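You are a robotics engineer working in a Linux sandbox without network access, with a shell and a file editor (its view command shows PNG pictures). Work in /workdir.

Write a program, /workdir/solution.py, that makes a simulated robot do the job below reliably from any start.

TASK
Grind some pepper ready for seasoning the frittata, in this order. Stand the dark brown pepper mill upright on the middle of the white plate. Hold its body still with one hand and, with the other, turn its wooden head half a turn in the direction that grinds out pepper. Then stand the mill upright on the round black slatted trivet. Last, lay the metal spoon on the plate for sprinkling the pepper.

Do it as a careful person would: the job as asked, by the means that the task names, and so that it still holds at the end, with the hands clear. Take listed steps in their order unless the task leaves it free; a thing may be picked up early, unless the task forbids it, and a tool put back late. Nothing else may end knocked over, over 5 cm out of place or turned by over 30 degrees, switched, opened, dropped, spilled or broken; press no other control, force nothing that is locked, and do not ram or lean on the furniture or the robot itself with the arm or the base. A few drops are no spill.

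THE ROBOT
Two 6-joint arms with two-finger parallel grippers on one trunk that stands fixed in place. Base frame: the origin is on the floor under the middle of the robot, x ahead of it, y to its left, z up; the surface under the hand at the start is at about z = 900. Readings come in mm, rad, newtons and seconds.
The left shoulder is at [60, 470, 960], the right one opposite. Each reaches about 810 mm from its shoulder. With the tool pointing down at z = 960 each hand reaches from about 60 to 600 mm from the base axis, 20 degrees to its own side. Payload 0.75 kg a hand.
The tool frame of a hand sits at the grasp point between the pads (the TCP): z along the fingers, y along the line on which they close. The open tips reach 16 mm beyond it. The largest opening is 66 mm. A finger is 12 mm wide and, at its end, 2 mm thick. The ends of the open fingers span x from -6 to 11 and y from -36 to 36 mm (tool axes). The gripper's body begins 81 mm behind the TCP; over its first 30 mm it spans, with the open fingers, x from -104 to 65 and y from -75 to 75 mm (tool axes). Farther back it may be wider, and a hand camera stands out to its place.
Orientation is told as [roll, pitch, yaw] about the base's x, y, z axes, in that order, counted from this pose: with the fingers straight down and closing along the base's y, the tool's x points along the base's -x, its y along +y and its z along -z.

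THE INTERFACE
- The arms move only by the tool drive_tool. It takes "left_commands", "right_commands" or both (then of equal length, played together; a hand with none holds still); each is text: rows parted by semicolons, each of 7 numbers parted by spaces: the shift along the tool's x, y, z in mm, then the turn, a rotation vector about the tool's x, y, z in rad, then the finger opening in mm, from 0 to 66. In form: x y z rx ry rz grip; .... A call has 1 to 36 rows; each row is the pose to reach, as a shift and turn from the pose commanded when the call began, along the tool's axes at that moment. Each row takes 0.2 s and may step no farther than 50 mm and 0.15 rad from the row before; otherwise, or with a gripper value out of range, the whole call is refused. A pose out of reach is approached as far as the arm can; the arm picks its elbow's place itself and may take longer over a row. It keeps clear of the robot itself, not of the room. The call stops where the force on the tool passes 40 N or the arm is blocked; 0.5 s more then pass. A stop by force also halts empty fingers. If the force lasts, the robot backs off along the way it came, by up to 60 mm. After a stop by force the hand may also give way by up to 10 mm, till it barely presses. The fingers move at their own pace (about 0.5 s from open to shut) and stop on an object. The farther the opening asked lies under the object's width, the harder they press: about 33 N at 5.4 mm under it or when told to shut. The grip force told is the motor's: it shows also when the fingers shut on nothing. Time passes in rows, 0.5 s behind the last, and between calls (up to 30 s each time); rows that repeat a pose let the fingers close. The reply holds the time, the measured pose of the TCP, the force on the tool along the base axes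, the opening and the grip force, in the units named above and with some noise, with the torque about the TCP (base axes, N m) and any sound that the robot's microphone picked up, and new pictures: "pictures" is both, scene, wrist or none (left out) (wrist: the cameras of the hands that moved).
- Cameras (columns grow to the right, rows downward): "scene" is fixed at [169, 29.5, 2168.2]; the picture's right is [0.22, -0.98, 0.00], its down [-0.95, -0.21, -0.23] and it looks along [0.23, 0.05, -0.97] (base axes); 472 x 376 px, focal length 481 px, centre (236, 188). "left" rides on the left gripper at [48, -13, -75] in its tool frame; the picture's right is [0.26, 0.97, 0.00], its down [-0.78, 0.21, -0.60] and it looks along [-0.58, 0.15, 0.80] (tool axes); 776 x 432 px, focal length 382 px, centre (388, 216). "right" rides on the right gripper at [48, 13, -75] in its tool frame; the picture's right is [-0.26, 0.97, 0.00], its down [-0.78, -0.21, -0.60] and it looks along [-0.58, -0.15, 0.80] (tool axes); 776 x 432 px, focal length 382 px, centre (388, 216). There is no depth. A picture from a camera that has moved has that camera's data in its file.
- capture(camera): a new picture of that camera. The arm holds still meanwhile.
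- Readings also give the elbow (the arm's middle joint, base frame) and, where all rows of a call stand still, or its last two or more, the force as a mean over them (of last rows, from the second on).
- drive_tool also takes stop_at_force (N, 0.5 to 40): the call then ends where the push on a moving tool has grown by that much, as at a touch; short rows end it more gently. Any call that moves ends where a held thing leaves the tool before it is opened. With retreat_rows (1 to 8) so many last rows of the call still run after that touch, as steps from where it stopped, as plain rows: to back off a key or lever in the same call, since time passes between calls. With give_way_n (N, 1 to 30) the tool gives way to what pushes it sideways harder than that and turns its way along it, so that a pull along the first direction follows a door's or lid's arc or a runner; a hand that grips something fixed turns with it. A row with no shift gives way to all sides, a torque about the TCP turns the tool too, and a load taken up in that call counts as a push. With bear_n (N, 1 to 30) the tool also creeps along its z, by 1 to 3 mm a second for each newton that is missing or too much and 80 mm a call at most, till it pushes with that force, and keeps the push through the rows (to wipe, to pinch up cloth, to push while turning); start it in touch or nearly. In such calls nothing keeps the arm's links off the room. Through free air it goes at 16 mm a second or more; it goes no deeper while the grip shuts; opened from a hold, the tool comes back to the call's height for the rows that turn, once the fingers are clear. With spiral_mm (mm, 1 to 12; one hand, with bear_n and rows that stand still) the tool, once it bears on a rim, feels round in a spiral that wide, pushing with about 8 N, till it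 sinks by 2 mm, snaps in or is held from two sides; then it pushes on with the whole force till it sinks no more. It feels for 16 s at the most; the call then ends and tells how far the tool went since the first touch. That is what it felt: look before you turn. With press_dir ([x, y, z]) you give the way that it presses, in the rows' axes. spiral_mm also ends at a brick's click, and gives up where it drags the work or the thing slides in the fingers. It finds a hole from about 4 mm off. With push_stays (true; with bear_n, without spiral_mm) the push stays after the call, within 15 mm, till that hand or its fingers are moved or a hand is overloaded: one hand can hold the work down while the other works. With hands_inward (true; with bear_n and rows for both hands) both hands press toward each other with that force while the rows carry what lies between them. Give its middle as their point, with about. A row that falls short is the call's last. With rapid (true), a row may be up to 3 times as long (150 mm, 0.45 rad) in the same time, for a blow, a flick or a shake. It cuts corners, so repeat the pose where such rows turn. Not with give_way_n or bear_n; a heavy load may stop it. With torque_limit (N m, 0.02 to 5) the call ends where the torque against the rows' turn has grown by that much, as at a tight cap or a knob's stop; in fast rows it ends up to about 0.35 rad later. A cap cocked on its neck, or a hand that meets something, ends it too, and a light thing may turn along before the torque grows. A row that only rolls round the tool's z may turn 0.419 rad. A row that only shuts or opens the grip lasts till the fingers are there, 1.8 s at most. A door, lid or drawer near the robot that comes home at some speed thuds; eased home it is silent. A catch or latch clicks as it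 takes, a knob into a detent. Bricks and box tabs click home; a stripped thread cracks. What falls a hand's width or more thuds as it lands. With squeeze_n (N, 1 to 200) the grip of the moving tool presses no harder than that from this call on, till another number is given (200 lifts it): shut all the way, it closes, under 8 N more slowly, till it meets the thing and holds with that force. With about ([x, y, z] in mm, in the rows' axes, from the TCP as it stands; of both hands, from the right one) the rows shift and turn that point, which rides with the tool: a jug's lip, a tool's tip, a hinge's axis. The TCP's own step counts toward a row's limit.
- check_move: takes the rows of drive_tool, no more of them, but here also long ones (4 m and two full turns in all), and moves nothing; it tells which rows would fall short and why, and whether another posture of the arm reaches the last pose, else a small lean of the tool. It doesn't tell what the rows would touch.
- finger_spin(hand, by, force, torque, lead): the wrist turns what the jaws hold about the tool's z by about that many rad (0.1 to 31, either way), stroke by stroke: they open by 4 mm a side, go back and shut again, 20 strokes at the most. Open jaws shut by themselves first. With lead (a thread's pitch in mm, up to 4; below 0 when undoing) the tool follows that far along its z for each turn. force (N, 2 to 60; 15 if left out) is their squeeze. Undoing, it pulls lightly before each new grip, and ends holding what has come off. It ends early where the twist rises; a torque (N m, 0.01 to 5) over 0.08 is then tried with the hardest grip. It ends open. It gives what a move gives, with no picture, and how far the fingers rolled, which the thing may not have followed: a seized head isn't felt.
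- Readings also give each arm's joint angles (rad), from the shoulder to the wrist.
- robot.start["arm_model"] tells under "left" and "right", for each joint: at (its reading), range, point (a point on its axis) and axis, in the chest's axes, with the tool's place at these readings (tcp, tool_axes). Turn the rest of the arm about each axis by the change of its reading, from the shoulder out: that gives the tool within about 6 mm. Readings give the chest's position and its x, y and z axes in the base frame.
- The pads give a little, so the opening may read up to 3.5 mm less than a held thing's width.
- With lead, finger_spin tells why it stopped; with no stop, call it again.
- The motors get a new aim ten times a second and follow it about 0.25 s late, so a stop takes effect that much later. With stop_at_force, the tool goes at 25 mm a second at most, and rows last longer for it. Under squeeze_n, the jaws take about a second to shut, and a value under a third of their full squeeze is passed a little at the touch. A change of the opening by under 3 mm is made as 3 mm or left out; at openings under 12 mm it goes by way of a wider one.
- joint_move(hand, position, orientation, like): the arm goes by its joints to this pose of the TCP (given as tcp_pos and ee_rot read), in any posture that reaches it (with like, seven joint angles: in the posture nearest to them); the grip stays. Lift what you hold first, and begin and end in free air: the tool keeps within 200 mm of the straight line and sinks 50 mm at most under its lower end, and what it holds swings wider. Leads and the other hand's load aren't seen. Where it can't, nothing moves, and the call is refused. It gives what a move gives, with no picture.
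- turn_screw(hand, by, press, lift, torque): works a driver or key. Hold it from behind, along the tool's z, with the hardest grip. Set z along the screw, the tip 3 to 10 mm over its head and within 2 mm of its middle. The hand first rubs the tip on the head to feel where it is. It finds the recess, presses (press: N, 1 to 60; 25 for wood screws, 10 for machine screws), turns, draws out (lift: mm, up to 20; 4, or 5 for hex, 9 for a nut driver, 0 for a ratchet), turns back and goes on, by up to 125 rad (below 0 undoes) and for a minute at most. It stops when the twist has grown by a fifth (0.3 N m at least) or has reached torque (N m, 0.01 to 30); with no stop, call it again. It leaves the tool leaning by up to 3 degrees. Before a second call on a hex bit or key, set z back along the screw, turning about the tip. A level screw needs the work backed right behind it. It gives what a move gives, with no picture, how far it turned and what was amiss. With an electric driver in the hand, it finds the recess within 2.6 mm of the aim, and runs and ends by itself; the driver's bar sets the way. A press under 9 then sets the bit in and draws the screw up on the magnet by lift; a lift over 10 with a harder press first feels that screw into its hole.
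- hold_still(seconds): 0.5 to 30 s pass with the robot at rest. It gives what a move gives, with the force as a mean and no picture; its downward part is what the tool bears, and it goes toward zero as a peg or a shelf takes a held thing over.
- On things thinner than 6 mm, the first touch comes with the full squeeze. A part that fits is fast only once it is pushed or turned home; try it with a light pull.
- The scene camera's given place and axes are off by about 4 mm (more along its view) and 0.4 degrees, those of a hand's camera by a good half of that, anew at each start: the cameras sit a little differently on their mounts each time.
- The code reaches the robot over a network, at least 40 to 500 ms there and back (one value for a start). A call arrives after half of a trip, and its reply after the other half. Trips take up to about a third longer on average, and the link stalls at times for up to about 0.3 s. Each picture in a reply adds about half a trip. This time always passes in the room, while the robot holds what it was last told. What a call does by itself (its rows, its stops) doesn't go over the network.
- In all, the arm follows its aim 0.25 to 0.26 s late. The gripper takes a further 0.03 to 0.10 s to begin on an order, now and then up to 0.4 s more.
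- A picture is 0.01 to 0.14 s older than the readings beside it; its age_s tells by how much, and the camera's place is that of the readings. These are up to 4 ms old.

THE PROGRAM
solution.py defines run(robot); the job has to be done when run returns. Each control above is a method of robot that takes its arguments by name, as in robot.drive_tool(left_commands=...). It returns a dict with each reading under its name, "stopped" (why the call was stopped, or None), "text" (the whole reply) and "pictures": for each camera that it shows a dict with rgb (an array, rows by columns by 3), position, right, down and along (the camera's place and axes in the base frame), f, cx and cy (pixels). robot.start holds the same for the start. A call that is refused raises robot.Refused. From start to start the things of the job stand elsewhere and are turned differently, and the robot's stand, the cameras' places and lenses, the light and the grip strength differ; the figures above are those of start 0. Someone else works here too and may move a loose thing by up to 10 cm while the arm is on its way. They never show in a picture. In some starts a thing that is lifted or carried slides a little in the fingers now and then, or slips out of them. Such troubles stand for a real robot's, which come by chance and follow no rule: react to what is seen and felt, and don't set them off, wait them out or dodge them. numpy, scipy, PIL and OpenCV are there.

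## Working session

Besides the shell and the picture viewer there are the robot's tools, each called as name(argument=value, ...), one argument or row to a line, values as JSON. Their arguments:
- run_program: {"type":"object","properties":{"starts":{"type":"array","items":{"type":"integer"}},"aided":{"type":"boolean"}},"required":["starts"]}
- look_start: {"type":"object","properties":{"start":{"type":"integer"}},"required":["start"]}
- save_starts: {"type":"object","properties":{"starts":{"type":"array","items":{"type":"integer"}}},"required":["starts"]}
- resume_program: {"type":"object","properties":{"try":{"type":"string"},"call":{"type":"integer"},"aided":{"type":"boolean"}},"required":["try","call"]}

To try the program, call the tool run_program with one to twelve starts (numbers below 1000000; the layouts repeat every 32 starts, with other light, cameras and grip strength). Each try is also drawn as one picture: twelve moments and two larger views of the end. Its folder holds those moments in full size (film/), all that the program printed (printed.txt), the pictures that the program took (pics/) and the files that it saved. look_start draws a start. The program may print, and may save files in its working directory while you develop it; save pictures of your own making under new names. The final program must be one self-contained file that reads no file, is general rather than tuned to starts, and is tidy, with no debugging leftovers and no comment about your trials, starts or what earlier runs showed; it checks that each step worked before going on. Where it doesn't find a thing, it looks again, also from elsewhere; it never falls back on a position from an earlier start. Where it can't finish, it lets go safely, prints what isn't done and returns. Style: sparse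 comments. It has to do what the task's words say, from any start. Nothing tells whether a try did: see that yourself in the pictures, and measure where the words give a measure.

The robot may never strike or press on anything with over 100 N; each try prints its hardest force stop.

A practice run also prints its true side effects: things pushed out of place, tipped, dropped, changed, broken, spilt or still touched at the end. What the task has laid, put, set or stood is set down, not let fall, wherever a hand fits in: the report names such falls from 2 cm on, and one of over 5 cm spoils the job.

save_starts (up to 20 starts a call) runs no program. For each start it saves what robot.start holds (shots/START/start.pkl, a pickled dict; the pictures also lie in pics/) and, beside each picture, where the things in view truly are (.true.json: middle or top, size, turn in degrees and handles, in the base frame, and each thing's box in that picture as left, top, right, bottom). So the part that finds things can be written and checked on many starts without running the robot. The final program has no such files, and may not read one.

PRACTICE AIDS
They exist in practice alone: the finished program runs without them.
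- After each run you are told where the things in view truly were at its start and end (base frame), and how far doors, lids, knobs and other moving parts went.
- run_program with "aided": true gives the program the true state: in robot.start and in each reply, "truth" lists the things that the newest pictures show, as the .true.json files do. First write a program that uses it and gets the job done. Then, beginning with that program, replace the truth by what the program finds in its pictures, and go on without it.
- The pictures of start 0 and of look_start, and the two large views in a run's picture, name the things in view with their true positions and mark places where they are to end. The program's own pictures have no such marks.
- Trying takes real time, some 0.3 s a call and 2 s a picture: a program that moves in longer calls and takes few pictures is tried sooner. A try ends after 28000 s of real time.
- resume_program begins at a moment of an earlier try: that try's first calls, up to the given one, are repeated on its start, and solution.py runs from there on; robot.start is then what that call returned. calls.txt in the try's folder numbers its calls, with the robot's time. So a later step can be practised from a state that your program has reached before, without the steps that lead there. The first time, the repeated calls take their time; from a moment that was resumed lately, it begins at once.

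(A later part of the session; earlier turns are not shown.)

```bash
cd /workdir && ls && cat mk.sh && wc -l src/*.py && cat src/a_head.py src/b_arm.py
```

```text
dev
mk.sh
pics
runs
shots
solution.py
src
start0
view
#!/bin/sh
cd /workdir
cat src/*.py > solution.py
for f in "$@"; do cat dev/$f.py >> solution.py; done
python3 -c "import ast;ast.parse(open('solution.py').read())"
   52 src/a_head.py
  229 src/b_arm.py
   94 src/c_pictures.py
  130 src/d_flat.py
  132 src/e_mill.py
  184 src/f_hands.py
  230 src/g_job.py
 1051 total
"""Grind pepper over the plate, park the mill on the trivet, lay the spoon on the plate.

Units are mm and rad in the robot's base frame.
"""
from collections import namedtuple

import cv2
import numpy as np
from scipy import ndimage
from scipy.spatial.transform import Rotation

rad = np.radians
UP = np.array([0.0, 0.0, 1.0])
TOOL_DOWN = np.diag([-1.0, 1.0, -1.0])
OPEN = 66.0
COUNTER = 900.0
PLATE_WELL, PLATE_RIM, TRIVET_TOP, BOARD_TOP = COUNTER + np.array([6, 24, 18, 38])
HALF_TURN = rad(186)
STRETCH = 0.935  # a straighter arm reads its own friction as a collision
WRIST_BEND, WRIST_ROLL, REACH = rad(121), rad(165), 760.0
WORKTOP = np.array([[240.0, -640.0], [720.0, 680.0]])


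class Failed(Exception):
    """A step could not be done."""


def turn(vector):
    return cv2.Rodrigues(np.asarray(vector, float))[0]


def rotvec(matrix):
    return Rotation.from_matrix(matrix).as_rotvec()


def unit(v):
    return v / np.linalg.norm(v, axis=-1, keepdims=True)


def heading(angle):
    return np.array([np.cos(angle), np.sin(angle), 0.0])


def wrap(angle):
    return (angle + np.pi) % (2 * np.pi) - np.pi


def aim(yaw, lean, roll=0.0):
    """Tool axes with the fingers leaning from straight down toward the heading yaw."""
    return turn([0, 0, yaw]) @ turn([0, -lean, 0]) @ TOOL_DOWN @ turn([0, 0, roll])


# ---------------------------------------------------------------- arms

class Arm:
    """One arm, moved along paths with its joints' friction allowed for."""

    def __init__(self, robot, name):
        self.robot, self.name = robot, name
        model = robot.start["arm_model"][name]
        points = np.array(model["point"] + [model["tcp"]])[[1, 3, 5, 7]]
        self.shoulder = points[0] + robot.start["chest position"]
        self.upper, self.fore, self.hand = np.linalg.norm(np.diff(points, axis=0), axis=1)
        self.opening, self.stopped, self.laden = OPEN, None, False
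        self.learnt = np.zeros((2, 4))
        self.home = self.shoulder + [235, 0, 230]
        self.read(robot.start)
        self.resync()

    def read(self, reply):
        self.p = np.array(reply[self.name + "_tcp_pos"])
        self.R = Rotation.from_euler("xyz", reply[self.name + "_ee_rot"]).as_matrix() @ TOOL_DOWN
        self.width = reply[self.name + "_gripper_width"]
        self.force = np.array(reply.get(self.name + "_mean force", reply[self.name + "_wrist_force"]))
        self.angles = np.array(reply[self.name + "_joint angles"])

    def bearing(self, p):
        return np.arctan2(p[1] - self.shoulder[1], p[0] - self.shoulder[0])

    def distance(self, p):
        return np.linalg.norm((p - self.shoulder)[:2])

    def stretch(self, p, R):
        """How far the wrist is from the shoulder, as a share of the straight arm."""
        return np.linalg.norm(p - self.hand * R[:, 2] - self.shoulder) / (self.upper + self.fore)

    def joints(self, p, R):
        """Base, shoulder, elbow and wrist angles of a pose, and the tool's remaining turn."""
        wrist = p - self.hand * R[:, 2] - self.shoulder
        base, out = np.arctan2(wrist[1], wrist[0]), np.hypot(wrist[0], wrist[1])
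        a, b = self.upper, self.fore
        elbow = np.arccos(np.clip((wrist @ wrist - a * a - b * b) / (2 * a * b), -1, np.cos(rad(8))))
        shoulder = np.arctan2(out, wrist[2]) - np.arctan2(b * np.sin(elbow), a + b * np.cos(elbow))
        lean = np.arctan2(R[:, 2] @ heading(base), -R[2, 2])
        return np.array([base, shoulder, elbow, np.pi - lean - shoulder - elbow]), aim(base, lean).T @ R

    def strain(self, p, R):
        """What a pose takes of the arm's length, the wrist's bend and its roll; up to 1 is easy."""
        q, rest = self.joints(p, R)
        forearm = np.sin(q[1] + q[2]) * heading(q[0]) + np.cos(q[1] + q[2]) * UP
        return np.array([self.stretch(p, R) / STRETCH, np.arccos(forearm @ R[:, 2]) / WRIST_BEND,
                         abs(rotvec(rest)[2]) / WRIST_ROLL])

    def eased(self, p, R):
        """The pose with fingers that point down leaning out as far as the arm needs."""
        while R[2, 2] < -0.8 and self.strain(p, R)[:2].max() > 1.015:
            R = turn(rad(1) * np.cross(heading(self.bearing(p)), UP)) @ R
        return p, R

    def pose(self, q, rest):
        R = aim(q[0], np.pi - q[1:].sum()) @ rest
        p = self.shoulder + self.hand * R[:, 2]
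        for length, angle in ((self.upper, q[1]), (self.fore, q[1] + q[2])):
            p = p + length * (np.sin(angle) * heading(q[0]) + np.cos(angle) * UP)
        return p, R

    def lag(self, q):
        """Reading minus command of each joint while it falls (row 0) and rises (row 1)."""
        out = self.upper * np.sin(q[1]) + self.fore * np.sin(q[1] + q[2])
        usual = [[0.25, 0.1 + 0.0050 * out, 0.9, 0.5], [-0.25, -0.2 + 0.0008 * out, -0.3, -0.15]]
        return rad(usual) + self.learnt

    def at_ease(self):
        """The command under which the arm stays where it is without pushing."""
        q, rest = self.joints(self.p, self.R)
        return self.pose(q - self.lag(q).mean(0), rest)

    def in_plane(self, p, R):
        """Near a straight wrist, fingers a little off the arm's plane would roll the forearm over."""
        normal = heading(self.bearing(p) + np.pi / 2)
        off = np.arcsin(normal @ R[:, 2])
        if abs(off) < rad(3) and abs(self.joints(p, R)[0][3]) < rad(20):
            R = turn(off * unit(np.cross(normal, R[:, 2]))) @ R
        return p, R

    def resync(self):
        """Make the commanded pose a known one, and unroll the forearm where the hand has room for it."""
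        self.command = p, R = self.in_plane(*self.at_ease())
        like = self.angles.copy()
        if abs(like[5]) < 0.1 or p[2] > COUNTER + 220:
            like[4:] = 0.0, like[5] * np.cos(like[4]), wrap(like[6] + like[4])
        angles = Rotation.from_matrix(R @ TOOL_DOWN).as_euler("xyz")
        try:
            self.read(self.robot.joint_move(hand=self.name, position=p.tolist(), orientation=angles.tolist(),
                                            like=like.tolist()))
        except self.robot.Refused:
            self.command = self.p, self.R

    def relax(self):
        self.drive([self.at_ease()] * 2)

    def drive(self, poses, **options):
        """Send commanded poses as they are."""
        rows = []
        for p, R in (self.in_plane(*pose) for pose in poses):
            p0, R0 = rows[-1] if rows else self.command
            swing = rotvec(R @ R0.T)
            n = int(max(np.linalg.norm(p - p0) / 48, np.linalg.norm(swing) / 0.14)) + 1
            rows += [(p0 + (p - p0) * t, turn(swing * t) @ R0) for t in np.arange(1, n + 1) / n]
        for i in range(0, len(rows), 36):
            part = rows[i:i + 36]
            p0, R0 = self.command
            text = "; ".join(" ".join(f"{v:.4f}" for v in (*R0.T @ (p - p0), *rotvec(R0.T @ R), self.opening))
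                             for p, R in part)
            reply = self.robot.drive_tool(**{self.name + "_commands": text}, **options)
            self.read(reply)
            self.command, self.stopped = part[-1], reply["stopped"]
            if self.stopped or any("out of reach" in key for key in reply):
                self.resync()
                return False
        return True

    def follow(self, poses, learn=True):
        """Take the tool through these poses; False if it was stopped."""
        at = self.joints(self.p, self.R)[0]
        lag = at - self.joints(*self.command)[0]
        run = np.zeros(4)
        commands = []
        for p, R in poses:
            q, rest = self.joints(p, R)
            moving = abs(q - at) > rad(0.06)
            step = np.where(moving, q - at, 0)
            run = np.where(step * run < 0, step, run + step)
            at = at + step
            limits = self.lag(q)
            lag = np.where(run == 0, lag, np.where(run > 0, limits[1], limits[0]))
            commands.append(self.pose(q - lag, rest))
        done = self.drive(commands + commands[-1:] * 2)
        if done and learn:
            miss = np.clip(self.joints(self.p, self.R)[0] - q, -rad(0.6), rad(0.6))
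            for j in np.flatnonzero(abs(run) > rad(0.5)):
                self.learnt[int(run[j] > 0), j] += 0.7 * miss[j]
            self.learnt = np.clip(self.learnt, -rad(1.2), rad(1.2))
        return done

    def line(self, p, R, step=25.0):
        """Poses along a straight line, the tool turning with the arm's own plane."""
        (q0, rest0), (q1, rest1) = self.joints(self.p, self.R), self.joints(p, R)
        lean0, lean1 = np.pi - q0[1:].sum(), np.pi - q1[1:].sum()
        yaw0, yaw1 = q0[0] - self.bearing(self.p), q1[0] - self.bearing(p)
        spin = rotvec(rest0.T @ rest1)
        swing = abs(lean1 - lean0) + np.linalg.norm(spin) + abs(q1[0] - q0[0])
        n = int(max(np.linalg.norm(p - self.p) / step, swing / 0.11)) + 1
        poses = []
        for t in np.arange(1, n + 1) / n:
            point = self.p + (p - self.p) * t
            yaw = self.bearing(point) + yaw0 + (yaw1 - yaw0) * t
            poses.append(self.eased(point, aim(yaw, lean0 + (lean1 - lean0) * t) @ rest0 @ turn(spin * t)))
        return poses

    def move(self, p, R, step=25.0):
        for _ in range(4):
            if self.follow(self.line(p, R, step)):
                return
            if self.stopped:
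                raise Failed(f"the {self.name} arm stopped: {self.stopped}")
        if np.linalg.norm(p - self.p) > 10:
            raise Failed(f"the {self.name} arm cannot reach that far")

    def lower(self, depth, step=3.5):
        """Sink in short steps until the tool no longer follows; False if it met nothing."""
        heights = [self.p[2]]
        self.follow([(self.p - step * UP, self.R)], learn=False)
        p, R = self.command
        for sunk in np.arange(step, depth, step):
            heights.append(self.p[2])
            behind = sunk - (heights[0] - heights[-1])
            if self.stopped:
                return True
            if len(heights) > 2 and heights[-3] - heights[-1] < 2.5 and behind > 5.5:
                self.drive([(p + (step + behind - sunk) * UP, R)] * 2)
                return True
            self.drive([(p - sunk * UP, R)] * 3)
        return False

    def lean_for(self, poses_at, least, most):
        """The smallest lean at which all the poses are within easy reach."""
        leans = np.arange(least, most, rad(1))
        return next((a for a in leans if max(self.stretch(*pose) for pose in poses_at(a)) < STRETCH), most)

    def steepest(self, p):
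        """The largest lean at p that keeps the wrist well in front of the shoulder."""
        return np.arcsin(np.clip((self.distance(p) - 110) / self.hand, 0, 1))

    def withdraw(self):
        """Draw the fingers back from whatever stands between them."""
        for most in (0, 25):
            q, rest = self.joints(self.p, self.R)
            lean, out = np.pi - q[1:].sum(), heading(q[0])
            p = self.p - 35 * self.R[:, 2] + 12 * abs(np.sin(lean)) * UP - 12 * np.sin(lean) * out
            p = p - out * np.clip(700 * (self.stretch(p, self.R) - STRETCH), 0, most)
            self.move(p, aim(q[0], min(lean, self.steepest(p))) @ rest, step=12)

    def parked(self):
        return np.linalg.norm(self.p - self.home) < 60

    def park(self):
        """Rise over everything on the counter, then go home."""
        if not self.parked():
            q, rest = self.joints(self.p, self.R)
            over = np.r_[(0.65 * self.p + 0.35 * self.home)[:2], self.home[2] - 30]
            self.move(over, aim(self.bearing(over), min(np.pi - q[1:].sum(), self.steepest(over))) @ rest, step=30)
            self.swing(0)

    def swing(self, angle):
        """Go to the home pose, turned outward about the shoulder by this angle."""
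        yaw = angle * np.sign(self.shoulder[1])
        self.move(self.shoulder + turn([0, 0, yaw]) @ (self.home - self.shoulder), aim(yaw, 0), step=40)

    def grip(self, squeeze=200):
        self.opening = 0.0
        self.drive([self.command] * 6, squeeze_n=squeeze)

    def release(self, opening=OPEN):
        self.opening, self.laden = opening, False
        self.drive([self.command] * 4)

    def look(self):
        return self.robot.capture(camera=self.name)["pictures"][self.name]
```

```bash
cd /workdir && cat src/c_pictures.py src/d_flat.py
```

```text
# ---------------------------------------------------------------- pictures

def camera_axes(picture):
    return np.array([picture["right"], picture["down"], picture["along"]])


def project(picture, points):
    c = (points - picture["position"]) @ camera_axes(picture).T
    return c[..., :2] / np.maximum(c[..., 2:], 1.0) * picture["f"] + [picture["cx"] - 0.5, picture["cy"] - 0.5]


def sample(image, pixels):
    flat = pixels.reshape(-1, pixels.shape[-2], 2).astype(np.float32)
    out = cv2.remap(image, flat[..., 0], flat[..., 1], cv2.INTER_LINEAR, borderMode=cv2.BORDER_REPLICATE)
    return out.reshape(pixels.shape[:-1] + image.shape[2:])


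def in_view(picture, pixels, margin=2):
    rows, columns = picture["rgb"].shape[:2]
    return ((pixels > margin) & (pixels < [columns - 1 - margin, rows - 1 - margin])).all(-1)


def log_colour(picture, blur):
    return np.log(cv2.GaussianBlur(picture["rgb"].astype(np.float32), (0, 0), blur) + 12)


def peak(a, b, c):
    """Offset of a parabola's top from the middle one of three samples."""
    return np.clip((a - c) / np.minimum(2 * (a - 2 * b + c), -1e-9), -1, 1)


def ramp(value, low, high):
    return np.clip((value - low) / (high - low), 0, 1)


def edges_along(colour, pixels, direction, width):
    """Offsets along lines through the pixels, and how much of a sharp edge crosses there."""
    offsets = np.arange(-int(2 * width) - 4, int(2 * width) + 5) / 2
    lines = pixels[:, None] + offsets[:, None] * direction[:, None]
    beside = (direction[:, ::-1] * [1, -1])[:, None]
    profile = sum(sample(colour, lines + k * beside) for k in (-1.5, 0, 1.5)) / 3
    slope = profile[:, 2:] - profile[:, :-2]
    light = slope.mean(-1, keepdims=True)
    change = np.linalg.norm(2.5 * slope - 1.5 * light, axis=-1)
    top = (change[:, 1:-1] >= change[:, :-2]) & (change[:, 1:-1] > change[:, 2:])
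    return offsets[2:-2], top * ramp(change[:, 1:-1], 0.03, 0.2)


def agree(jacobian, offsets, strength, prior, strayed, random):
    """The change of pose that puts most lines on an edge, and the share of lines that agree."""
    count, rows = len(strength), np.arange(len(strength))
    blur = 0.7 + 0.05 * offsets[-1]
    support = ndimage.gaussian_filter1d(strength, 2 * blur, axis=1, mode="constant") * 5 * blur
    support = np.pad(np.minimum(support, 1), ((0, 0), (1, 1)))
    odds = np.cumsum(strength ** 2 + 1e-6, axis=1)
    chosen = random.integers(count, size=(1000, 7))
    drawn = (odds[chosen] < random.random((1000, 7, 1)) * odds[chosen, -1:]).sum(-1)
    a, b = jacobian[chosen].transpose(0, 2, 1), offsets[drawn][..., None]
    trials = np.linalg.solve(a @ jacobian[chosen] + np.diag(prior), a @ b - (prior * strayed)[:, None])[..., 0]
    trials = np.r_[trials, np.zeros((1, len(prior)))]
    index = np.clip(np.round(2 * (trials @ jacobian.T - offsets[0])).astype(int) + 1, 0, len(offsets) + 1)
    x = trials[(support[rows, index].mean(1) - 0.01 * (trials + strayed) ** 2 @ prior).argmax()]
    for _ in range(8):
        pull = strength * np.exp(-0.5 * ((offsets - (jacobian @ x)[:, None]) / (1.3 * blur)) ** 2)
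        weight, miss = pull.max(1), offsets[pull.argmax(1)]
        x = np.linalg.solve(jacobian.T @ (jacobian * weight[:, None]) + np.diag(5 * prior),
                            jacobian.T @ (weight * miss) - 5 * prior * strayed)
    return x, weight.mean()


def fit_outline(picture, outline, likeness, guess, middle, slack, sway):
    """Shift and turn an outline onto the picture's edges; gives its middle, its turn and a score."""
    colour = log_colour(picture, 0.7)
    zoom = picture["f"] / np.linalg.norm(guess - picture["position"])
    prior = 1 / np.r_[slack * np.ones(3) + 0.01, sway * np.ones(3) + 1e-4] ** 2
    random = np.random.default_rng(0)
    R = np.eye(3)
    for width in np.array([1, 0.6, 0.3, 0.1, 0.1]) * min(3 * np.max(slack), 18) * zoom + 3:
        points, normals = outline(middle, R)
        pixels = project(picture, points)
        shown = in_view(picture, pixels, 3)
        if shown.sum() < 20:
            return middle, R, 0.0
        points, normals, pixels = points[shown], normals[shown], pixels[shown]
        direction = unit(normals @ camera_axes(picture)[:2].T)
        gain = ((project(picture, points + normals) - pixels) * direction).sum(1)
        offsets, strength = edges_along(colour, pixels, direction, width)
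        strength *= 1 - 0.6 * sample(likeness, pixels[:, None] + (offsets[:, None] + 3) * direction[:, None])
        jacobian = np.c_[normals, np.cross(points - middle, normals)] * gain[:, None]
        x, score = agree(jacobian, offsets, strength, prior, np.r_[middle - guess, rotvec(R)], random)
        middle, R = middle + x[:3], turn(x[3:]) @ R
    return middle, R, score


# ---------------------------------------------------------------- flat things

Seen = namedtuple("Seen", "place yaw score")


class TopView:
    """A picture redrawn as seen from straight above, on a level plane."""

    def __init__(self, picture, height, near=None, radius=0.0, step=2.5):
        low, high = WORKTOP if near is None else (near[:2] - radius, near[:2] + radius)
        x, y = np.meshgrid(*(np.arange(a - 150, b + 150, step) for a, b in zip(low, high)), indexing="ij")
        self.step = step
        self.points = np.stack([x, y, np.full_like(x, height)], -1)
        self.allowed = (x >= low[0]) & (x <= high[0]) & (y >= low[1]) & (y <= high[1])
        pixels = project(picture, self.points)
        self.shown = in_view(picture, pixels, 0)
        self.colour = sample(log_colour(picture, 0.4), pixels)

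    def blur(self, image, mm):
        return cv2.GaussianBlur(image, (0, 0), mm / self.step)

    def match(self, feature, template, reach, yaws):
        """Best place and yaw of a template that is given as a function of (along, across)."""
        n = int(reach / self.step)
        x, y = np.mgrid[-n:n + 1, -n:n + 1] * self.step
        feature = (feature * self.shown).astype(np.float32)
        best = Seen(None, 0.0, -np.inf)
        for yaw in yaws:
            kernel = template(x * np.cos(yaw) + y * np.sin(yaw), y * np.cos(yaw) - x * np.sin(yaw))
            score = cv2.filter2D(feature, -1, kernel.astype(np.float32), borderType=cv2.BORDER_CONSTANT)
            at = np.unravel_index(np.where(self.allowed, score, -9).argmax(), score.shape)
            if score[at] > best.score:
                i, j = at
                shift = [peak(*score[i - 1:i + 2, j]), peak(*score[i, j - 1:j + 2]), 0]
                best = Seen(self.points[at] + self.step * np.array(shift), yaw, float(score[at]))
        return best


def share(mask):
    return mask / mask.sum()


def see_plate(picture, near=None, radius=0.0):
    view = TopView(picture, PLATE_RIM, near, radius)
    light = view.colour.mean(-1)
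    edge = np.clip((view.blur(light, 2) - view.blur(light, 8)) / 0.15, -1, 1)

    def rim(u, v):
        r = np.hypot(u, v) - 134
        kernel = -r * np.exp(-0.5 * (r / 4) ** 2)
        return kernel / abs(kernel).sum()

    return view.match(edge, rim, 146, [0.0])


def see_trivet(picture, near=None, radius=0.0):
    view = TopView(picture, TRIVET_TOP, near, radius)
    blue = 1.5 * view.colour[..., 2] - 0.5 * view.colour[..., 0]
    bars = np.clip((view.blur(blue, 1.5) - view.blur(blue, 7)) / 0.08, -1, 1)

    def slats(u, v):
        r = np.hypot(u, v)
        kernel = np.where(r < 76, np.cos(2 * np.pi * v / 20.4), 1.5 * np.cos(2 * np.pi * (r - 86) / 20) * (r < 96))
        return kernel / abs(kernel).sum()

    return view.match(bars, slats, 98, rad(np.arange(0, 180, 5)))


SPOON_MIDDLE = 10.0

# Along the spoon from its middle toward its bowl: half its width, and its height as it lies.
SPOON_SHAPE = np.array([
    (-94.5, 0, 2.5), (-93.5, 3, 2.5), (-90, 5.3, 2.2), (-78, 5.9, 1.7), (-55, 5.5, 3), (-26, 4.6, 8), (-3, 3.8, 12),
    (15, 3.1, 15.5), (24, 3, 16.3), (32, 3.8, 14.5), (35, 7.5, 13.5), (40, 12.5, 13), (48, 17.2, 12.8), (55, 19.2, 12.6),
    (62, 19.5, 12.5), (72, 18, 12.4), (81, 15, 12.2), (89, 10.5, 12), (93.5, 5, 12), (94.5, 0, 12)])


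def spoon_shape(u, v, grow):
    inside = (abs(u) < 94.5 + grow) & (abs(v) < np.interp(u, *SPOON_SHAPE.T[:2]) + grow)
    bowl = np.hypot((u - 63) / (31 + grow), v / (19.5 + grow)) < 1
    return bowl, inside & ~bowl


def see_spoon(picture, height, near=None, radius=0.0, yaws=rad(np.arange(0, 360, 4)), step=2.5, before=None):
    """The spoon's middle and its yaw from handle to bowl; with before, only where the view has changed."""
    view = TopView(picture, height, near, radius, step)
    ground = cv2.medianBlur((view.colour * 45).astype(np.uint8), int(30 / step) * 2 + 1) / np.float32(45)
    odd = view.blur(view.colour - view.blur(ground, 3), 1.2)
    odd = np.dstack([odd.mean(-1), odd[..., 0] - odd[..., 1]])
    front = view.allowed & view.shown & (view.points[..., 0] < view.points[view.allowed, 0].mean() + 30)
    if not front.any():
        return Seen(near, yaws[0], 0.0)
    grain = np.maximum(1.5 * np.median(abs(odd[front]), axis=0), [0.03, 0.012])
    unlike = np.clip((np.linalg.norm(odd / grain, axis=-1) - 1.8) / 3, 0, 1)
    if before:
        change = view.blur(view.colour - TopView(before, height, near, radius, step).colour, 1.2)
        unlike = np.minimum(unlike, ramp(np.linalg.norm(change - np.median(change[front], axis=0), axis=-1), 0.1, 0.25))
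    elif near is None:
        tint = ground - np.median(ground[front], axis=0)
        unlike[(abs(tint[..., 0] - tint[..., 2]) > 0.2) | (abs(tint.mean(-1)) > 0.7)] = 1

    def spoon(u, v):
        bowl, handle = spoon_shape(u, v, 0.7)
        inner, outer = (np.logical_or(*spoon_shape(u, v, grow)) for grow in (5, 15))
        flank = outer & ~inner
        return (share(bowl) + share(handle)) / 2 - 0.8 * (share(flank & (u > 25)) + share(flank & (u <= 25)))

    return view.match(unlike, spoon, 112, yaws)


def fit_spoon(picture, spoon, slack, sway):
    """Fit the spoon's outline in space, which also tells how far down it lies."""
    ring = np.r_[SPOON_SHAPE, SPOON_SHAPE[-2::-1] * [1, -1, 1]] - [0, 0, SPOON_MIDDLE]
    length = np.r_[0, np.cumsum(np.linalg.norm(np.diff(ring, axis=0), axis=1) * np.where(ring[1:, 0] > 30, 2, 1))]
    ring = np.stack([np.interp(np.linspace(0, length[-1], 220), length, c) for c in ring.T], 1)
    ring = ring @ turn([0, 0, spoon.yaw]).T

    def outline(middle, R):
        points = middle + ring @ R.T
        return points, unit(np.cross(np.gradient(points, axis=0), points - picture["position"]))

    colour = log_colour(picture, 1.2)
    around = sample(colour, project(picture, spoon.place + ring + 25 * outline(spoon.place, np.eye(3))[1])[None])[0]
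    odd = colour - np.median(around, axis=0)
    shiny = ramp(np.hypot(odd.mean(-1) / 0.5, (odd[..., 0] - odd[..., 1]) / 0.15), 0.7, 1.4).astype(np.float32)
    middle, R, score = fit_outline(picture, outline, shiny, spoon.place, spoon.place, slack, sway)
    along = R @ heading(spoon.yaw)
    return Seen(middle, np.arctan2(along[1], along[0]), float(score))
```

```bash
cd /workdir && cat src/e_mill.py
```

```text
# ---------------------------------------------------------------- the mill

Mill = namedtuple("Mill", "foot axis score", defaults=(UP, 0.0))

# Height over the foot and radius.
MILL_SHAPE = np.array([
    (0, 0), (0, 27), (2, 28.4), (17, 28.5), (19.5, 27.7), (21.5, 28), (27.5, 27), (29.5, 26), (38.5, 23.7), (50.5, 21.7),
    (63.5, 20.1), (80.5, 19.7), (97.5, 21.1), (109.5, 23.4), (118.5, 25.8), (121.5, 26), (124.5, 24), (126, 22.8),
    (127, 23.2), (129.5, 21.8), (132.5, 19.8), (136, 19.3), (141.5, 23), (148.5, 25.8), (156.5, 26.8), (163.5, 25.6),
    (169.5, 22), (174, 17), (176.5, 12), (177.8, 5), (180, 5), (180.5, 7), (183.5, 7.9), (187.5, 6.5), (190, 3.5),
    (190, 0)])


def upright(mill):
    return mill.axis[2] > np.cos(rad(25))


def mill_surface(shape):
    """Rings of the mill's surface: height, radius and the slope of the normal."""
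    length = np.r_[0, np.cumsum(np.linalg.norm(np.diff(shape, axis=0), axis=1))]
    s = np.arange(0, length[-1], 0.02)
    h, r = (ndimage.gaussian_filter1d(np.interp(s, length, c), 50, mode="nearest") for c in shape.T)
    slope = np.arctan2(-np.gradient(r), np.gradient(h))
    tick = np.floor(s / 1.0 + np.r_[0, np.cumsum(abs(np.diff(slope)))] / rad(2))
    keep = np.flatnonzero(np.diff(tick))
    return h[keep], r[keep], slope[keep]


MILL_RINGS = mill_surface(MILL_SHAPE)


def mill_outline(picture, foot, axis, count):
    """Points of the mill's outline as the camera sees it, their normals and heights on the mill."""
    h, r, slope = MILL_RINGS
    eye = picture["position"] - foot
    eye_h = eye @ axis
    eye_r = np.linalg.norm(eye - eye_h * axis)
    toward = (eye - eye_h * axis) / eye_r
    cos = (r - np.tan(slope) * (eye_h - h)) / eye_r
    ok = abs(cos) < 1
    h, r, slope, cos = h[ok], r[ok], slope[ok], cos[ok]
    sin = np.sqrt(1 - cos ** 2)
    levels = np.arange(0.5, 190, 1.5)
    t = (levels - eye_h) / (h - eye_h + 1e-6)[:, None]
    miss = np.hypot(eye_r + t * (r * cos - eye_r)[:, None], t * (r * sin)[:, None])
    ok = ((miss > np.interp(levels, *MILL_RINGS[:2]) - 0.15) | (t < 0)).all(1)
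    h, r, slope, cos, sin = (np.tile(v[ok], 2)[:, None] for v in (h, r, slope, cos, sin))
    sin[len(sin) // 2:] *= -1
    outward = cos * toward + sin * np.cross(axis, toward)
    points = foot + h * axis + r * outward
    pixels = project(picture, points)
    spacing = 3 * np.linalg.norm(np.ptp(pixels, axis=0)) / count + 1e-6
    keep = np.unique(np.round(pixels / spacing), axis=0, return_index=True)[1]
    return points[keep], (np.cos(slope) * outward + np.sin(slope) * axis)[keep], h[keep, 0]


def brownness(colour):
    red, yellow = colour[..., 0] - colour[..., 1], colour[..., 1] - colour[..., 2]
    return ramp(red, 0.24, 0.36) * ramp(red, 0.74, 0.62) * ramp(yellow - 0.5 * red, -0.06, 0.04)


def shift_to_brown(picture, brown, foot, axis, reach):
    """Move a guess across the view to where it is brown inside and not outside."""
    points, _, heights = mill_outline(picture, foot, axis, 80)
    centres = foot + heights[:, None] * axis
    axes = camera_axes(picture)
    span = np.linspace(-reach, reach, 41)
    shifts = np.stack(np.meshgrid(span, span), -1).reshape(-1, 2) @ axes[:2]
    score = -0.1 * (shifts ** 2).sum(1) / reach ** 2
    for out, weight in ((0.2, 0.5), (0.7, 0.5), (1.3, -0.7)):
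        pixels = project(picture, centres + out * (points - centres) + shifts[:, None])
        score += weight * ((sample(brown, pixels) - 0.35) * in_view(picture, pixels)).mean(1)
    return foot + shifts[score.argmax()]


def see_mill(picture, foot, axis=UP, slack=10.0, sway=rad(3)):
    """Fit the mill's outline near a guess that is good to about slack and sway."""
    brown = brownness(log_colour(picture, 1.2))

    def outline(middle, R):
        return mill_outline(picture, middle - 100 * R @ axis, R @ axis, 200)[:2]

    def fit(start):
        middle, R, score = fit_outline(picture, outline, brown, foot + 100 * axis, start + 100 * axis, slack, sway)
        mill = Mill(middle - 100 * R @ axis, R @ axis, score)
        points, _, heights = mill_outline(picture, mill.foot, mill.axis, 80)
        inner = project(picture, (points + 2 * (mill.foot + heights[:, None] * mill.axis)) / 3)[None]
        shown = in_view(picture, inner)
        return mill._replace(score=float(score * np.sqrt((sample(brown, inner) * shown).sum() / max(shown.sum(), 1))))

    starts = [foot] + ([shift_to_brown(picture, brown, foot, axis, 3 * np.max(slack))] if np.max(slack) > 5 else [])
    return max(map(fit, starts), key=lambda mill: mill.score)


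def stands_out(picture, mill):
    """The share of the mill's outline that is redder inside than outside."""
    points, normals, _ = mill_outline(picture, mill.foot, mill.axis, 80)
    colour = log_colour(picture, 0.5)
    inner, outer = sample(colour[..., 0] - colour[..., 1], project(picture, points + [-6 * normals, 6 * normals]))
    return ramp(inner - outer, 0, 0.08).mean()


def spot_mill(picture, support):
    """Seek the mill anywhere, standing, leaning or lying; support tells the surface's height at a place."""
    view = TopView(picture, COUNTER + 100, step=4)
    brown = brownness(view.blur(view.colour, 2)) * view.shown
    blobs, eye = view.blur(brown, 14), picture["position"]
    best = Mill(None)
    for _ in range(4):
        at = np.unravel_index(blobs.argmax(), blobs.shape)
        if blobs[at] < 0.2:
            break
        near = np.linalg.norm(view.points - view.points[at], axis=-1) < 110
        spots = view.points[near & (blobs > 0.5 * blobs[at])]
        blobs[near] = 0
        ray = spots.mean(0) - eye
        middle = eye + ray * (COUNTER + 130 - eye[2]) / ray[2]
        ground = support(middle)
        fits = [see_mill(picture, np.r_[middle[:2], ground], UP, np.array([12, 12, 5]), rad(0.5))]
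        for axis in (unit(UP + 0.2 * heading(a)) for a in np.arange(4) * np.pi / 2):
            fits.append(see_mill(picture, np.r_[(middle - 120 * axis)[:2], ground + 5], axis, 5, rad(6)))
        middle = eye + ray * (ground + 28 - eye[2]) / ray[2]
        along = np.linalg.svd(spots - spots.mean(0), full_matrices=False)[2][0]
        for axis in (along, -along):
            fits.append(see_mill(picture, middle - 90 * axis, axis, np.array([12, 12, 8]), rad([5, 5, 8])))
        for mill, trust in zip(fits, [1.0] + 4 * [0.8] + 2 * [0.95]):
            score = trust * mill.score * stands_out(picture, mill)
            if score > best.score:
                best = mill._replace(score=float(score))
    return best
```

```bash
cd /workdir && cat src/f_hands.py
```

```text
# ---------------------------------------------------------------- handling the mill

WAIST, HEAD = 80.0, 154.0


def level_gap(a, b):
    return np.linalg.norm((a - b)[:2])


def waist_grasp(lean):
    """The mill in the tool's axes when it is held at its waist with this lean."""
    axis = -np.array([np.sin(lean), 0, np.cos(lean)])
    return Mill(-WAIST * axis, axis)


def side_pose(arm, grasp, mill):
    """The tool pose, in the arm's own plane, at which a mill held like grasp comes to be at mill."""
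    p = mill.foot + WAIST * mill.axis
    for _ in range(3):
        yaw = arm.bearing(p)
        ahead, aside, up = turn([0, 0, -yaw]) @ mill.axis
        x, y, z = grasp.axis
        swing = np.arcsin(np.clip(aside / np.hypot(x, y), -1, 1))
        lean = np.arctan2(np.hypot(x, y) * np.cos(swing), -z) - np.arctan2(ahead, up)
        R = aim(yaw, lean, wrap(np.pi - swing - np.arctan2(y, x)))
        p = mill.foot - R @ grasp.foot
    return p, R


def head_pose(arm, holder, mill, lean, twist, back=0.0):
    """The tool pose on the mill's head, turned clockwise about the mill's axis by twist.

    The fingers stand beside the holding hand rather than over it, as far as the lean allows.
    """
    p = mill.foot + HEAD * mill.axis
    most = np.arcsin(rad(12) / max(lean, rad(12)))
    roll = np.clip(wrap(arm.bearing(p) - holder.bearing(p) - np.pi), -most, most)
    R = turn(-twist * mill.axis) @ turn(np.cross(UP, mill.axis)) @ aim(arm.bearing(p), lean, roll)
    return p - back * R[:, 2], R


def sight_mill(arm, guess, slack=4, sway=rad(1.5)):
    """The mill as the hand's camera places it, which is what the fingers have to go by."""
    picture, best = arm.look(), Mill(None)
    for factor in (1, 2, 0.5):
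        mill = see_mill(picture, guess.foot, guess.axis, slack * factor, sway * np.sqrt(factor))
        best = max(best, mill, key=lambda fit: fit.score)
        if best.score > 0.55:
            break
    if best.score < (0.45 if slack > 8 else 0.3):
        raise Failed("the mill is not where it was")
    return best


def survey_mill(arm, guess, lean):
    """Look at the whole standing mill from a little way off."""
    yaw = arm.bearing(guess.foot)
    lean = min(lean, arm.steepest(guess.foot - 150 * heading(yaw)))
    drop = rad(54) - lean
    arm.move(guess.foot + 120 * UP - 150 * (np.cos(drop) * heading(yaw) - np.sin(drop) * UP), aim(yaw, lean))
    mill = sight_mill(arm, guess, 14, rad(3.5))
    if not upright(mill):
        raise Failed("the mill is not standing")
    return mill


def close_in(arm, thing, pose_at, leeway, sight=sight_mill):
    """Go to a pose that depends on a thing's place, and correct it by sight."""
    for _ in range(3):
        arm.move(*pose_at(thing), step=12)
        thing = sight(arm, thing)
        p, R = pose_at(thing)
        miss = abs((p - arm.p) @ R) / leeway
        if miss.max() < 1 and np.linalg.norm(rotvec(R.T @ arm.R)) < rad(3):
            break
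    if miss.max() > 2.5:
        raise Failed("the hand could not be lined up")
    return thing


def take_waist(arm, mill, pose_at):
    mill = close_in(arm, mill, lambda mill: pose_at(mill, 55), [8, 4, 10])
    mill = close_in(arm, mill, lambda mill: pose_at(mill, 0), [4, 2.5, 4])
    arm.grip()
    arm.relax()
    if not 30 < arm.width < 48:
        raise Failed("the fingers did not close on the mill's waist")
    return mill


def grasp_standing(arm, guess, lean):
    """Take the standing mill from the side; gives the mill as it stood."""
    def pose_at(mill, back):
        p, R = side_pose(arm, waist_grasp(lean), mill)
        p = p - back * R[:, 2]
        excess = max(0.0, lean - arm.steepest(p)) if back else 0.0
        return p, turn(excess * R[:, 1]) @ R

    return take_waist(arm, survey_mill(arm, guess, rad(55)), pose_at)


def lying_pose(mill, lean, tilt, back):
    """The tool pose over the fallen mill's waist from which it can be swung upright to this lean."""
    R = turn(tilt * mill.axis) @ aim(np.arctan2(mill.axis[1], mill.axis[0]), lean - np.arccos(mill.axis[2]))
    return mill.foot + WAIST * mill.axis - (16 * abs(tilt) + back) * R[:, 2], R


def plan_lying(arm, mill):
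    """The least strain at which the arm can take the fallen mill, with its lean and tilt."""
    return min((max(*arm.strain(*lying_pose(mill, lean, tilt, 20)), 0.98) + 0.03 * (abs(tilt) + lean), lean, tilt)
               for lean in rad([68, 73, 78]) for tilt in rad([0, -9, 9, -18, 18]))


def grasp_lying(arm, mill, lean, tilt):
    """Take the fallen mill from above; gives the mill as it lay."""
    p, R = lying_pose(mill, lean, tilt, 120)
    arm.move(p + 40 * UP, R)
    arm.move(p - 50 * mill.axis, R)
    return take_waist(arm, sight_mill(arm, mill, 14, rad(6)), lambda mill, back: lying_pose(mill, lean, tilt, back))


def feel_grasp(arm, grasp):
    """How the mill sits in the hand now."""
    if arm.width < 20:
        raise Failed("the mill slipped out of the hand")
    mill = sight_mill(arm, Mill(arm.p + arm.R @ grasp.foot, arm.R @ grasp.axis), 5, rad(4))
    return Mill((mill.foot - arm.p) @ arm.R, mill.axis @ arm.R, mill.score)


def twist_head(arm, mill, stroke):
    """Grip the head and turn it clockwise about the mill's axis; gives how far the hand went."""
    arm.grip()
    arm.relax()
    if not 44 < arm.width < 57:
        raise Failed("the fingers did not close on the mill's head")
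    p, R = arm.p, arm.R
    head = mill.foot + HEAD * mill.axis
    head = head + R[:, 1] * ((p - head) @ R[:, 1])
    swings = [turn(-angle * mill.axis) for angle in np.linspace(0, stroke, 16)[1:]]
    arm.follow([(head + S @ (p - head), S @ R) for S in swings], learn=False)
    turned = -rotvec(arm.R @ R.T) @ mill.axis
    arm.relax()
    arm.release()
    return turned


# ---------------------------------------------------------------- handling the spoon

SPOON_GRIP, SPOON_SQUEEZE = 3.0, 14


def sight_spoon(arm, guess, slack=3):
    picture = arm.look()
    if slack > 8:
        guess = see_spoon(picture, guess.place[2], guess.place, 45, guess.yaw + rad(np.arange(-12, 13, 2)), 1.5)
    spoon = fit_spoon(picture, guess, slack, rad(2.5))
    if spoon.score < 0.65:
        spoon = max(spoon, fit_spoon(picture, guess, max(slack, 6), rad([8, 8, 2.5])), key=lambda fit: fit.score)
    if spoon.score < (0.45 if slack > 8 else 0.4):
        raise Failed("the spoon is not where it was")
    return spoon


def spoon_pose(spoon, flip, lean, above=0.0):
    """The tool pose with the finger tips on either side of the handle's arch."""
    R = aim(spoon.yaw + flip, lean)
    return spoon.place + SPOON_GRIP * heading(spoon.yaw) + (2 + above) * UP - 7 * R[:, 2], R


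def grasp_spoon(arm, spoon, flip, lean):
    """Take the spoon, leaning along it; gives the spoon as it lay."""
    yaw = spoon.yaw + flip
    arm.move(spoon.place - (100 if flip else 40) * heading(yaw) + 55 * UP, aim(yaw, lean))
    spoon = sight_spoon(arm, spoon, 6)
    arm.opening = 32.0
    spoon = close_in(arm, spoon, lambda spoon: spoon_pose(spoon, flip, lean, 18), [6, 2.5, 8], sight_spoon)
    if not arm.lower(45):
        raise Failed("the fingers did not get down to the spoon")
    arm.grip(SPOON_SQUEEZE)
    if not 1.5 < arm.width < 16:
        raise Failed("the fingers did not close on the spoon's handle")
    return spoon
```

```bash
cd /workdir && cat src/g_job.py; cat dev/x_slip.py; cat dev/tr.sh
```

```text
# ---------------------------------------------------------------- the job

class Job:
    def __init__(self, robot):
        self.robot = robot
        self.arms = Arm(robot, "left"), Arm(robot, "right")
        self.places, self.empty, self.before = {}, [], None
        self.turned = 0.0

    def scene(self):
        return self.robot.capture(camera="scene")["pictures"]["scene"]

    def pictures(self, first):
        """Views of the counter: the scene camera's, the same with the arms swung aside, then the hands'."""
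        yield first
        self.clear()
        for arm in self.arms:
            arm.swing(rad(70))
        picture = self.scene()
        for arm in self.arms:
            arm.swing(0)
        yield picture
        for arm in self.arms:
            yield arm.look()
            arm.swing(rad(-45))
            picture = arm.look()
            arm.swing(0)
            yield picture

    def find(self, name, picture):
        see, least = {"plate": (see_plate, 0.35), "trivet": (see_trivet, 0.35), "spoon": (self.spot_spoon, 0.4),
                      "mill": (lambda picture: spot_mill(picture, lambda p: self.support(picture, p)), 0.32)}[name]
        for picture in self.pictures(picture):
            found = see(picture)
            if found.score > least and sum(level_gap(found[0], p) < 5 for p in self.empty) < 2:
                self.places[name] = found[0]
                return found
        raise Failed(f"the {name} was not found")

    def spot_spoon(self, picture):
        """The spoon on the plate, on the counter, or wherever it has got to since it was first seen."""
        fits = [see_spoon(picture, PLATE_WELL + 14, self.places["plate"], 70),
                see_spoon(picture, COUNTER + SPOON_MIDDLE)]
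        if self.before and level_gap(picture["position"], self.before["position"]) < 1:
            fits.append(see_spoon(picture, COUNTER + 15, before=self.before))
        return max(fits, key=lambda fit: fit.score)

    def support(self, picture, p):
        """Height of what a thing at p rests on."""
        for name, radius, height in (("plate", 130, PLATE_WELL), ("trivet", 85, TRIVET_TOP)):
            if name in self.places and level_gap(p, self.places[name]) < radius:
                return height
        ring = np.array([[np.r_[p[:2], BOARD_TOP] + 55 * heading(a) for a in np.arange(0, 6.28, 0.1)]])
        colour = sample(log_colour(picture, 1), project(picture, ring))[0]
        wood = (colour[:, 1] - colour[:, 2] > 0.25) & (colour[:, 0] - colour[:, 1] < 0.34)
        return BOARD_TOP if wood.mean() > 0.2 else COUNTER

    def arm_for(self, mill, goal):
        """The arm that is best placed to bring the mill to the goal, with the other one out of its way."""
        def effort(arm):
            if not upright(mill):
                return plan_lying(arm, mill)
            return arm.distance(mill.foot) > REACH, max(arm.distance(mill.foot), arm.distance(goal))

        arm, other = sorted(self.arms, key=effort)
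        other.park()
        return arm

    def stand_mill(self, name):
        """Stand the mill on the middle of the plate or the trivet, unless it is there."""
        for _ in range(4):
            picture = self.scene()
            goal = self.find(name, picture).place
            mill = self.find("mill", picture)
            if upright(mill) and level_gap(mill.foot, goal) < {"plate": 14, "trivet": 25}[name]:
                return
            arm = self.arm_for(mill, goal)
            self.carry_mill(arm, mill, name if arm.distance(goal) < REACH else "plate")
        raise Failed(f"the mill would not stand on the {name}")

    def carry_mill(self, arm, mill, name):
        see, height = {"plate": (see_plate, PLATE_WELL), "trivet": (see_trivet, TRIVET_TOP)}[name]
        goal = self.places[name]
        foot = np.r_[goal[:2], PLATE_RIM + 30]
        lifted = np.r_[mill.foot[:2] + 30 * unit(goal - mill.foot)[:2], max(mill.foot[2] + 30, foot[2])]
        if upright(mill):
            lean = arm.lean_for(lambda a: [(p + WAIST * UP, aim(arm.bearing(p), a)) for p in (mill.foot, lifted, foot)],
                                rad(62), rad(76))
            seen = grasp_standing(arm, mill, lean)
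        else:
            _, lean, tilt = plan_lying(arm, mill)
            seen = grasp_lying(arm, mill, lean, tilt)
        error, plumb = seen.foot - mill.foot, unit(UP + seen.axis - mill.axis) if upright(mill) else UP
        grasp = feel_grasp(arm, waist_grasp(lean))

        # The arm's own errors turn with it about its shoulder.
        def pose(foot):
            swing = turn([0, 0, arm.bearing(foot) - arm.bearing(mill.foot)])
            return side_pose(arm, grasp, Mill(foot + swing @ error, swing @ plumb))

        arm.laden = True
        arm.move(arm.p + 14 * UP, arm.R, step=5)
        if upright(mill):
            arm.move(*pose(lifted), step=10)
        else:
            arm.move(np.r_[arm.p[:2], foot[2] + WAIST + 20], arm.R, step=15)
            p, R = pose(foot + 20 * UP)
            arm.move((p + arm.p) / 2, aim(arm.bearing((p + arm.p) / 2), rad(20)), step=15)
            arm.move(p, R, step=10)
        grasp = feel_grasp(arm, grasp)
        for _ in range(4):
            arm.move(*pose(foot), step=18)
            grasp = feel_grasp(arm, grasp)
            picture = self.scene()
            seen = see(picture, goal, 130)
            if seen.score > 0.2:
                goal = self.places[name] = seen.place
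            hanging = see_mill(picture, foot, UP, np.array([12, 12, 0]), rad(2))
            miss = goal - foot - ramp(hanging.score, 0.35, 0.7) * (hanging.foot - foot)
            foot[:2] += miss[:2]
            if np.linalg.norm(miss[:2]) < 15:
                break
        arm.move(*pose(np.r_[foot[:2], height + 14]), step=8)
        if not arm.lower(45):
            raise Failed(f"the mill did not come to rest on the {name}")
        arm.release()
        arm.withdraw()
        survey_mill(arm, Mill(np.r_[goal[:2], height]), rad(40))

    def grind(self):
        self.stand_mill("plate")
        foot = self.places["mill"]
        turner, holder = sorted(self.arms, key=lambda arm: arm.distance(foot))
        survey = survey_mill(turner, Mill(foot), rad(20))
        grasp_standing(holder, Mill(foot), rad(78))
        mill = sight_mill(turner, survey, 5, rad(2))
        swing = HALF_TURN / 6
        lean = turner.lean_for(lambda a: [head_pose(turner, holder, mill, a, twist, 35) for twist in (-swing, swing)],
                               0, rad(35))

        def pose(mill, twist, back=0.0):
            return head_pose(turner, holder, mill, lean, twist, back)

        # The fingers pass on either side of the nut, and only then turn round it.
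        turner.move(pose(mill, 0, 48)[0], aim(turner.bearing(foot), lean))
        mill = close_in(turner, mill, lambda mill: pose(mill, -swing, 45), [4, 3, 10])
        for _ in range(6):
            left = HALF_TURN - self.turned
            stroke = left / np.ceil(left / (2.2 * swing))
            mill = close_in(turner, mill, lambda mill: pose(mill, -stroke / 2), [2.5, 2, 3])
            self.turned += twist_head(turner, mill, stroke)
            if HALF_TURN - self.turned < rad(5):
                return self.clear()
            turner.follow([pose(mill, twist) for twist in np.linspace(stroke, 0, 10) - stroke / 2])
        raise Failed("the head did not go round")

    def lay_spoon(self):
        """Lay the spoon on the plate, unless it is there."""
        for _ in range(4):
            self.clear()
            picture = self.scene()
            plate = self.find("plate", picture).place
            spoon = self.find("spoon", picture)
            if level_gap(spoon.place, plate) < 45:
                return
            self.before = self.before or picture
            self.carry_spoon(self.arms[1], spoon, plate)
        raise Failed("the spoon would not lie on the plate")

    def carry_spoon(self, arm, spoon, plate):
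        flip = np.pi * (np.cos(spoon.yaw - arm.bearing(spoon.place)) < 0)
        yaw = spoon.yaw + flip
        arm.move(spoon.place - 95 * heading(yaw) + 120 * UP, aim(yaw, rad(10)))
        self.empty.append(spoon.place)
        lay = sight_spoon(arm, spoon, 10)
        self.empty.pop()

        def over(plate, lean, height):
            yaw = arm.bearing(plate)
            error = turn([0, 0, yaw - arm.bearing(spoon.place)]) @ (lay.place - spoon.place)
            place = np.r_[(plate - 8 * heading(yaw))[:2], COUNTER + SPOON_MIDDLE + height] + error
            return spoon_pose(Seen(place, yaw + flip, 0.0), flip, lean)

        lean = arm.lean_for(lambda a: [over(plate, a, 42)], rad(10), rad(45))
        lay = grasp_spoon(arm, lay, flip, lean)
        arm.laden = True
        arm.move(arm.p + 44 * UP, arm.R, step=10)
        arm.move(*over(plate, lean, 44), step=18)
        seen = see_plate(self.scene(), plate, 130)
        arm.move(*over(seen.place if seen.score > 0.2 else plate, lean, 32), step=10)
        if not arm.lower(50):
            raise Failed("the spoon did not come to rest on the plate")
        arm.release(32.0)

    def clear(self):
        """Set down what the hands hold and take them out of the way, the upper one first."""
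        for arm in sorted(self.arms, key=lambda arm: -arm.p[2]):
            if arm.laden:
                arm.relax()
                if arm.width > 1:
                    arm.lower(120)
            if arm.opening == 0:
                arm.release()
            if not arm.parked():
                arm.withdraw()
                arm.opening = OPEN
                arm.park()

    def attempt(self, step, tries=5):
        for _ in range(tries):
            try:
                step()
                return True
            except (Failed, self.robot.Refused) as why:
                print(f"Setback: {why}.")
                if step != self.clear:
                    self.attempt(self.clear, 3)
        return False


def run(robot):
    job = Job(robot)
    steps = [("grinding pepper over the plate", job.grind),
             ("standing the mill on the trivet", lambda: job.stand_mill("trivet")),
             ("laying the spoon on the plate", job.lay_spoon),
             ("checking that the mill still stands on the trivet", lambda: job.stand_mill("trivet")),
             ("taking the hands away", job.clear)]
    while steps and job.attempt(steps[0][1]):
        steps.pop(0)
    print("Not done: " + "; ".join(name for name, _ in steps) + "." if steps else "Done.")
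_mv=Arm.move; DROPS={'mill':0,'spoon':0}
def _slipmove(s,p,R,step=25.0):
    what='mill' if s.width>20 else 'spoon'
    rng=np.random.default_rng(int(abs(s.robot.start['pictures']['scene']['position'][0])*100)+(what=='mill'))
    nth=1 if what=='spoon' else rng.integers(1,3)
    if s.laden and step==18 and level_gap(p,s.p)>100:
        DROPS[what]+=1
        if DROPS[what]==nth:
            poses=s.line(p,R,step); k=max(1,int(len(poses)*rng.uniform(.1,.95)))
            s.follow(poses[:k]); s.opening=min(66,s.width+25); s.drive([s.command]*2); s.opening=0.0; s.drive([s.command]*2)
            say('DROPPED',what,k,len(poses),s.p,s.width); raise Failed('dropped '+what)
    return _mv(s,p,R,step)
Arm.move=_slipmove
#!/bin/sh
# trace lines around failures: tr.sh run [before]
grep -B${2:-6} -A1 "FAILED\|STOPPED\|REFUSED" /workdir/runs/$1/trace.txt | cut -c1-175
```

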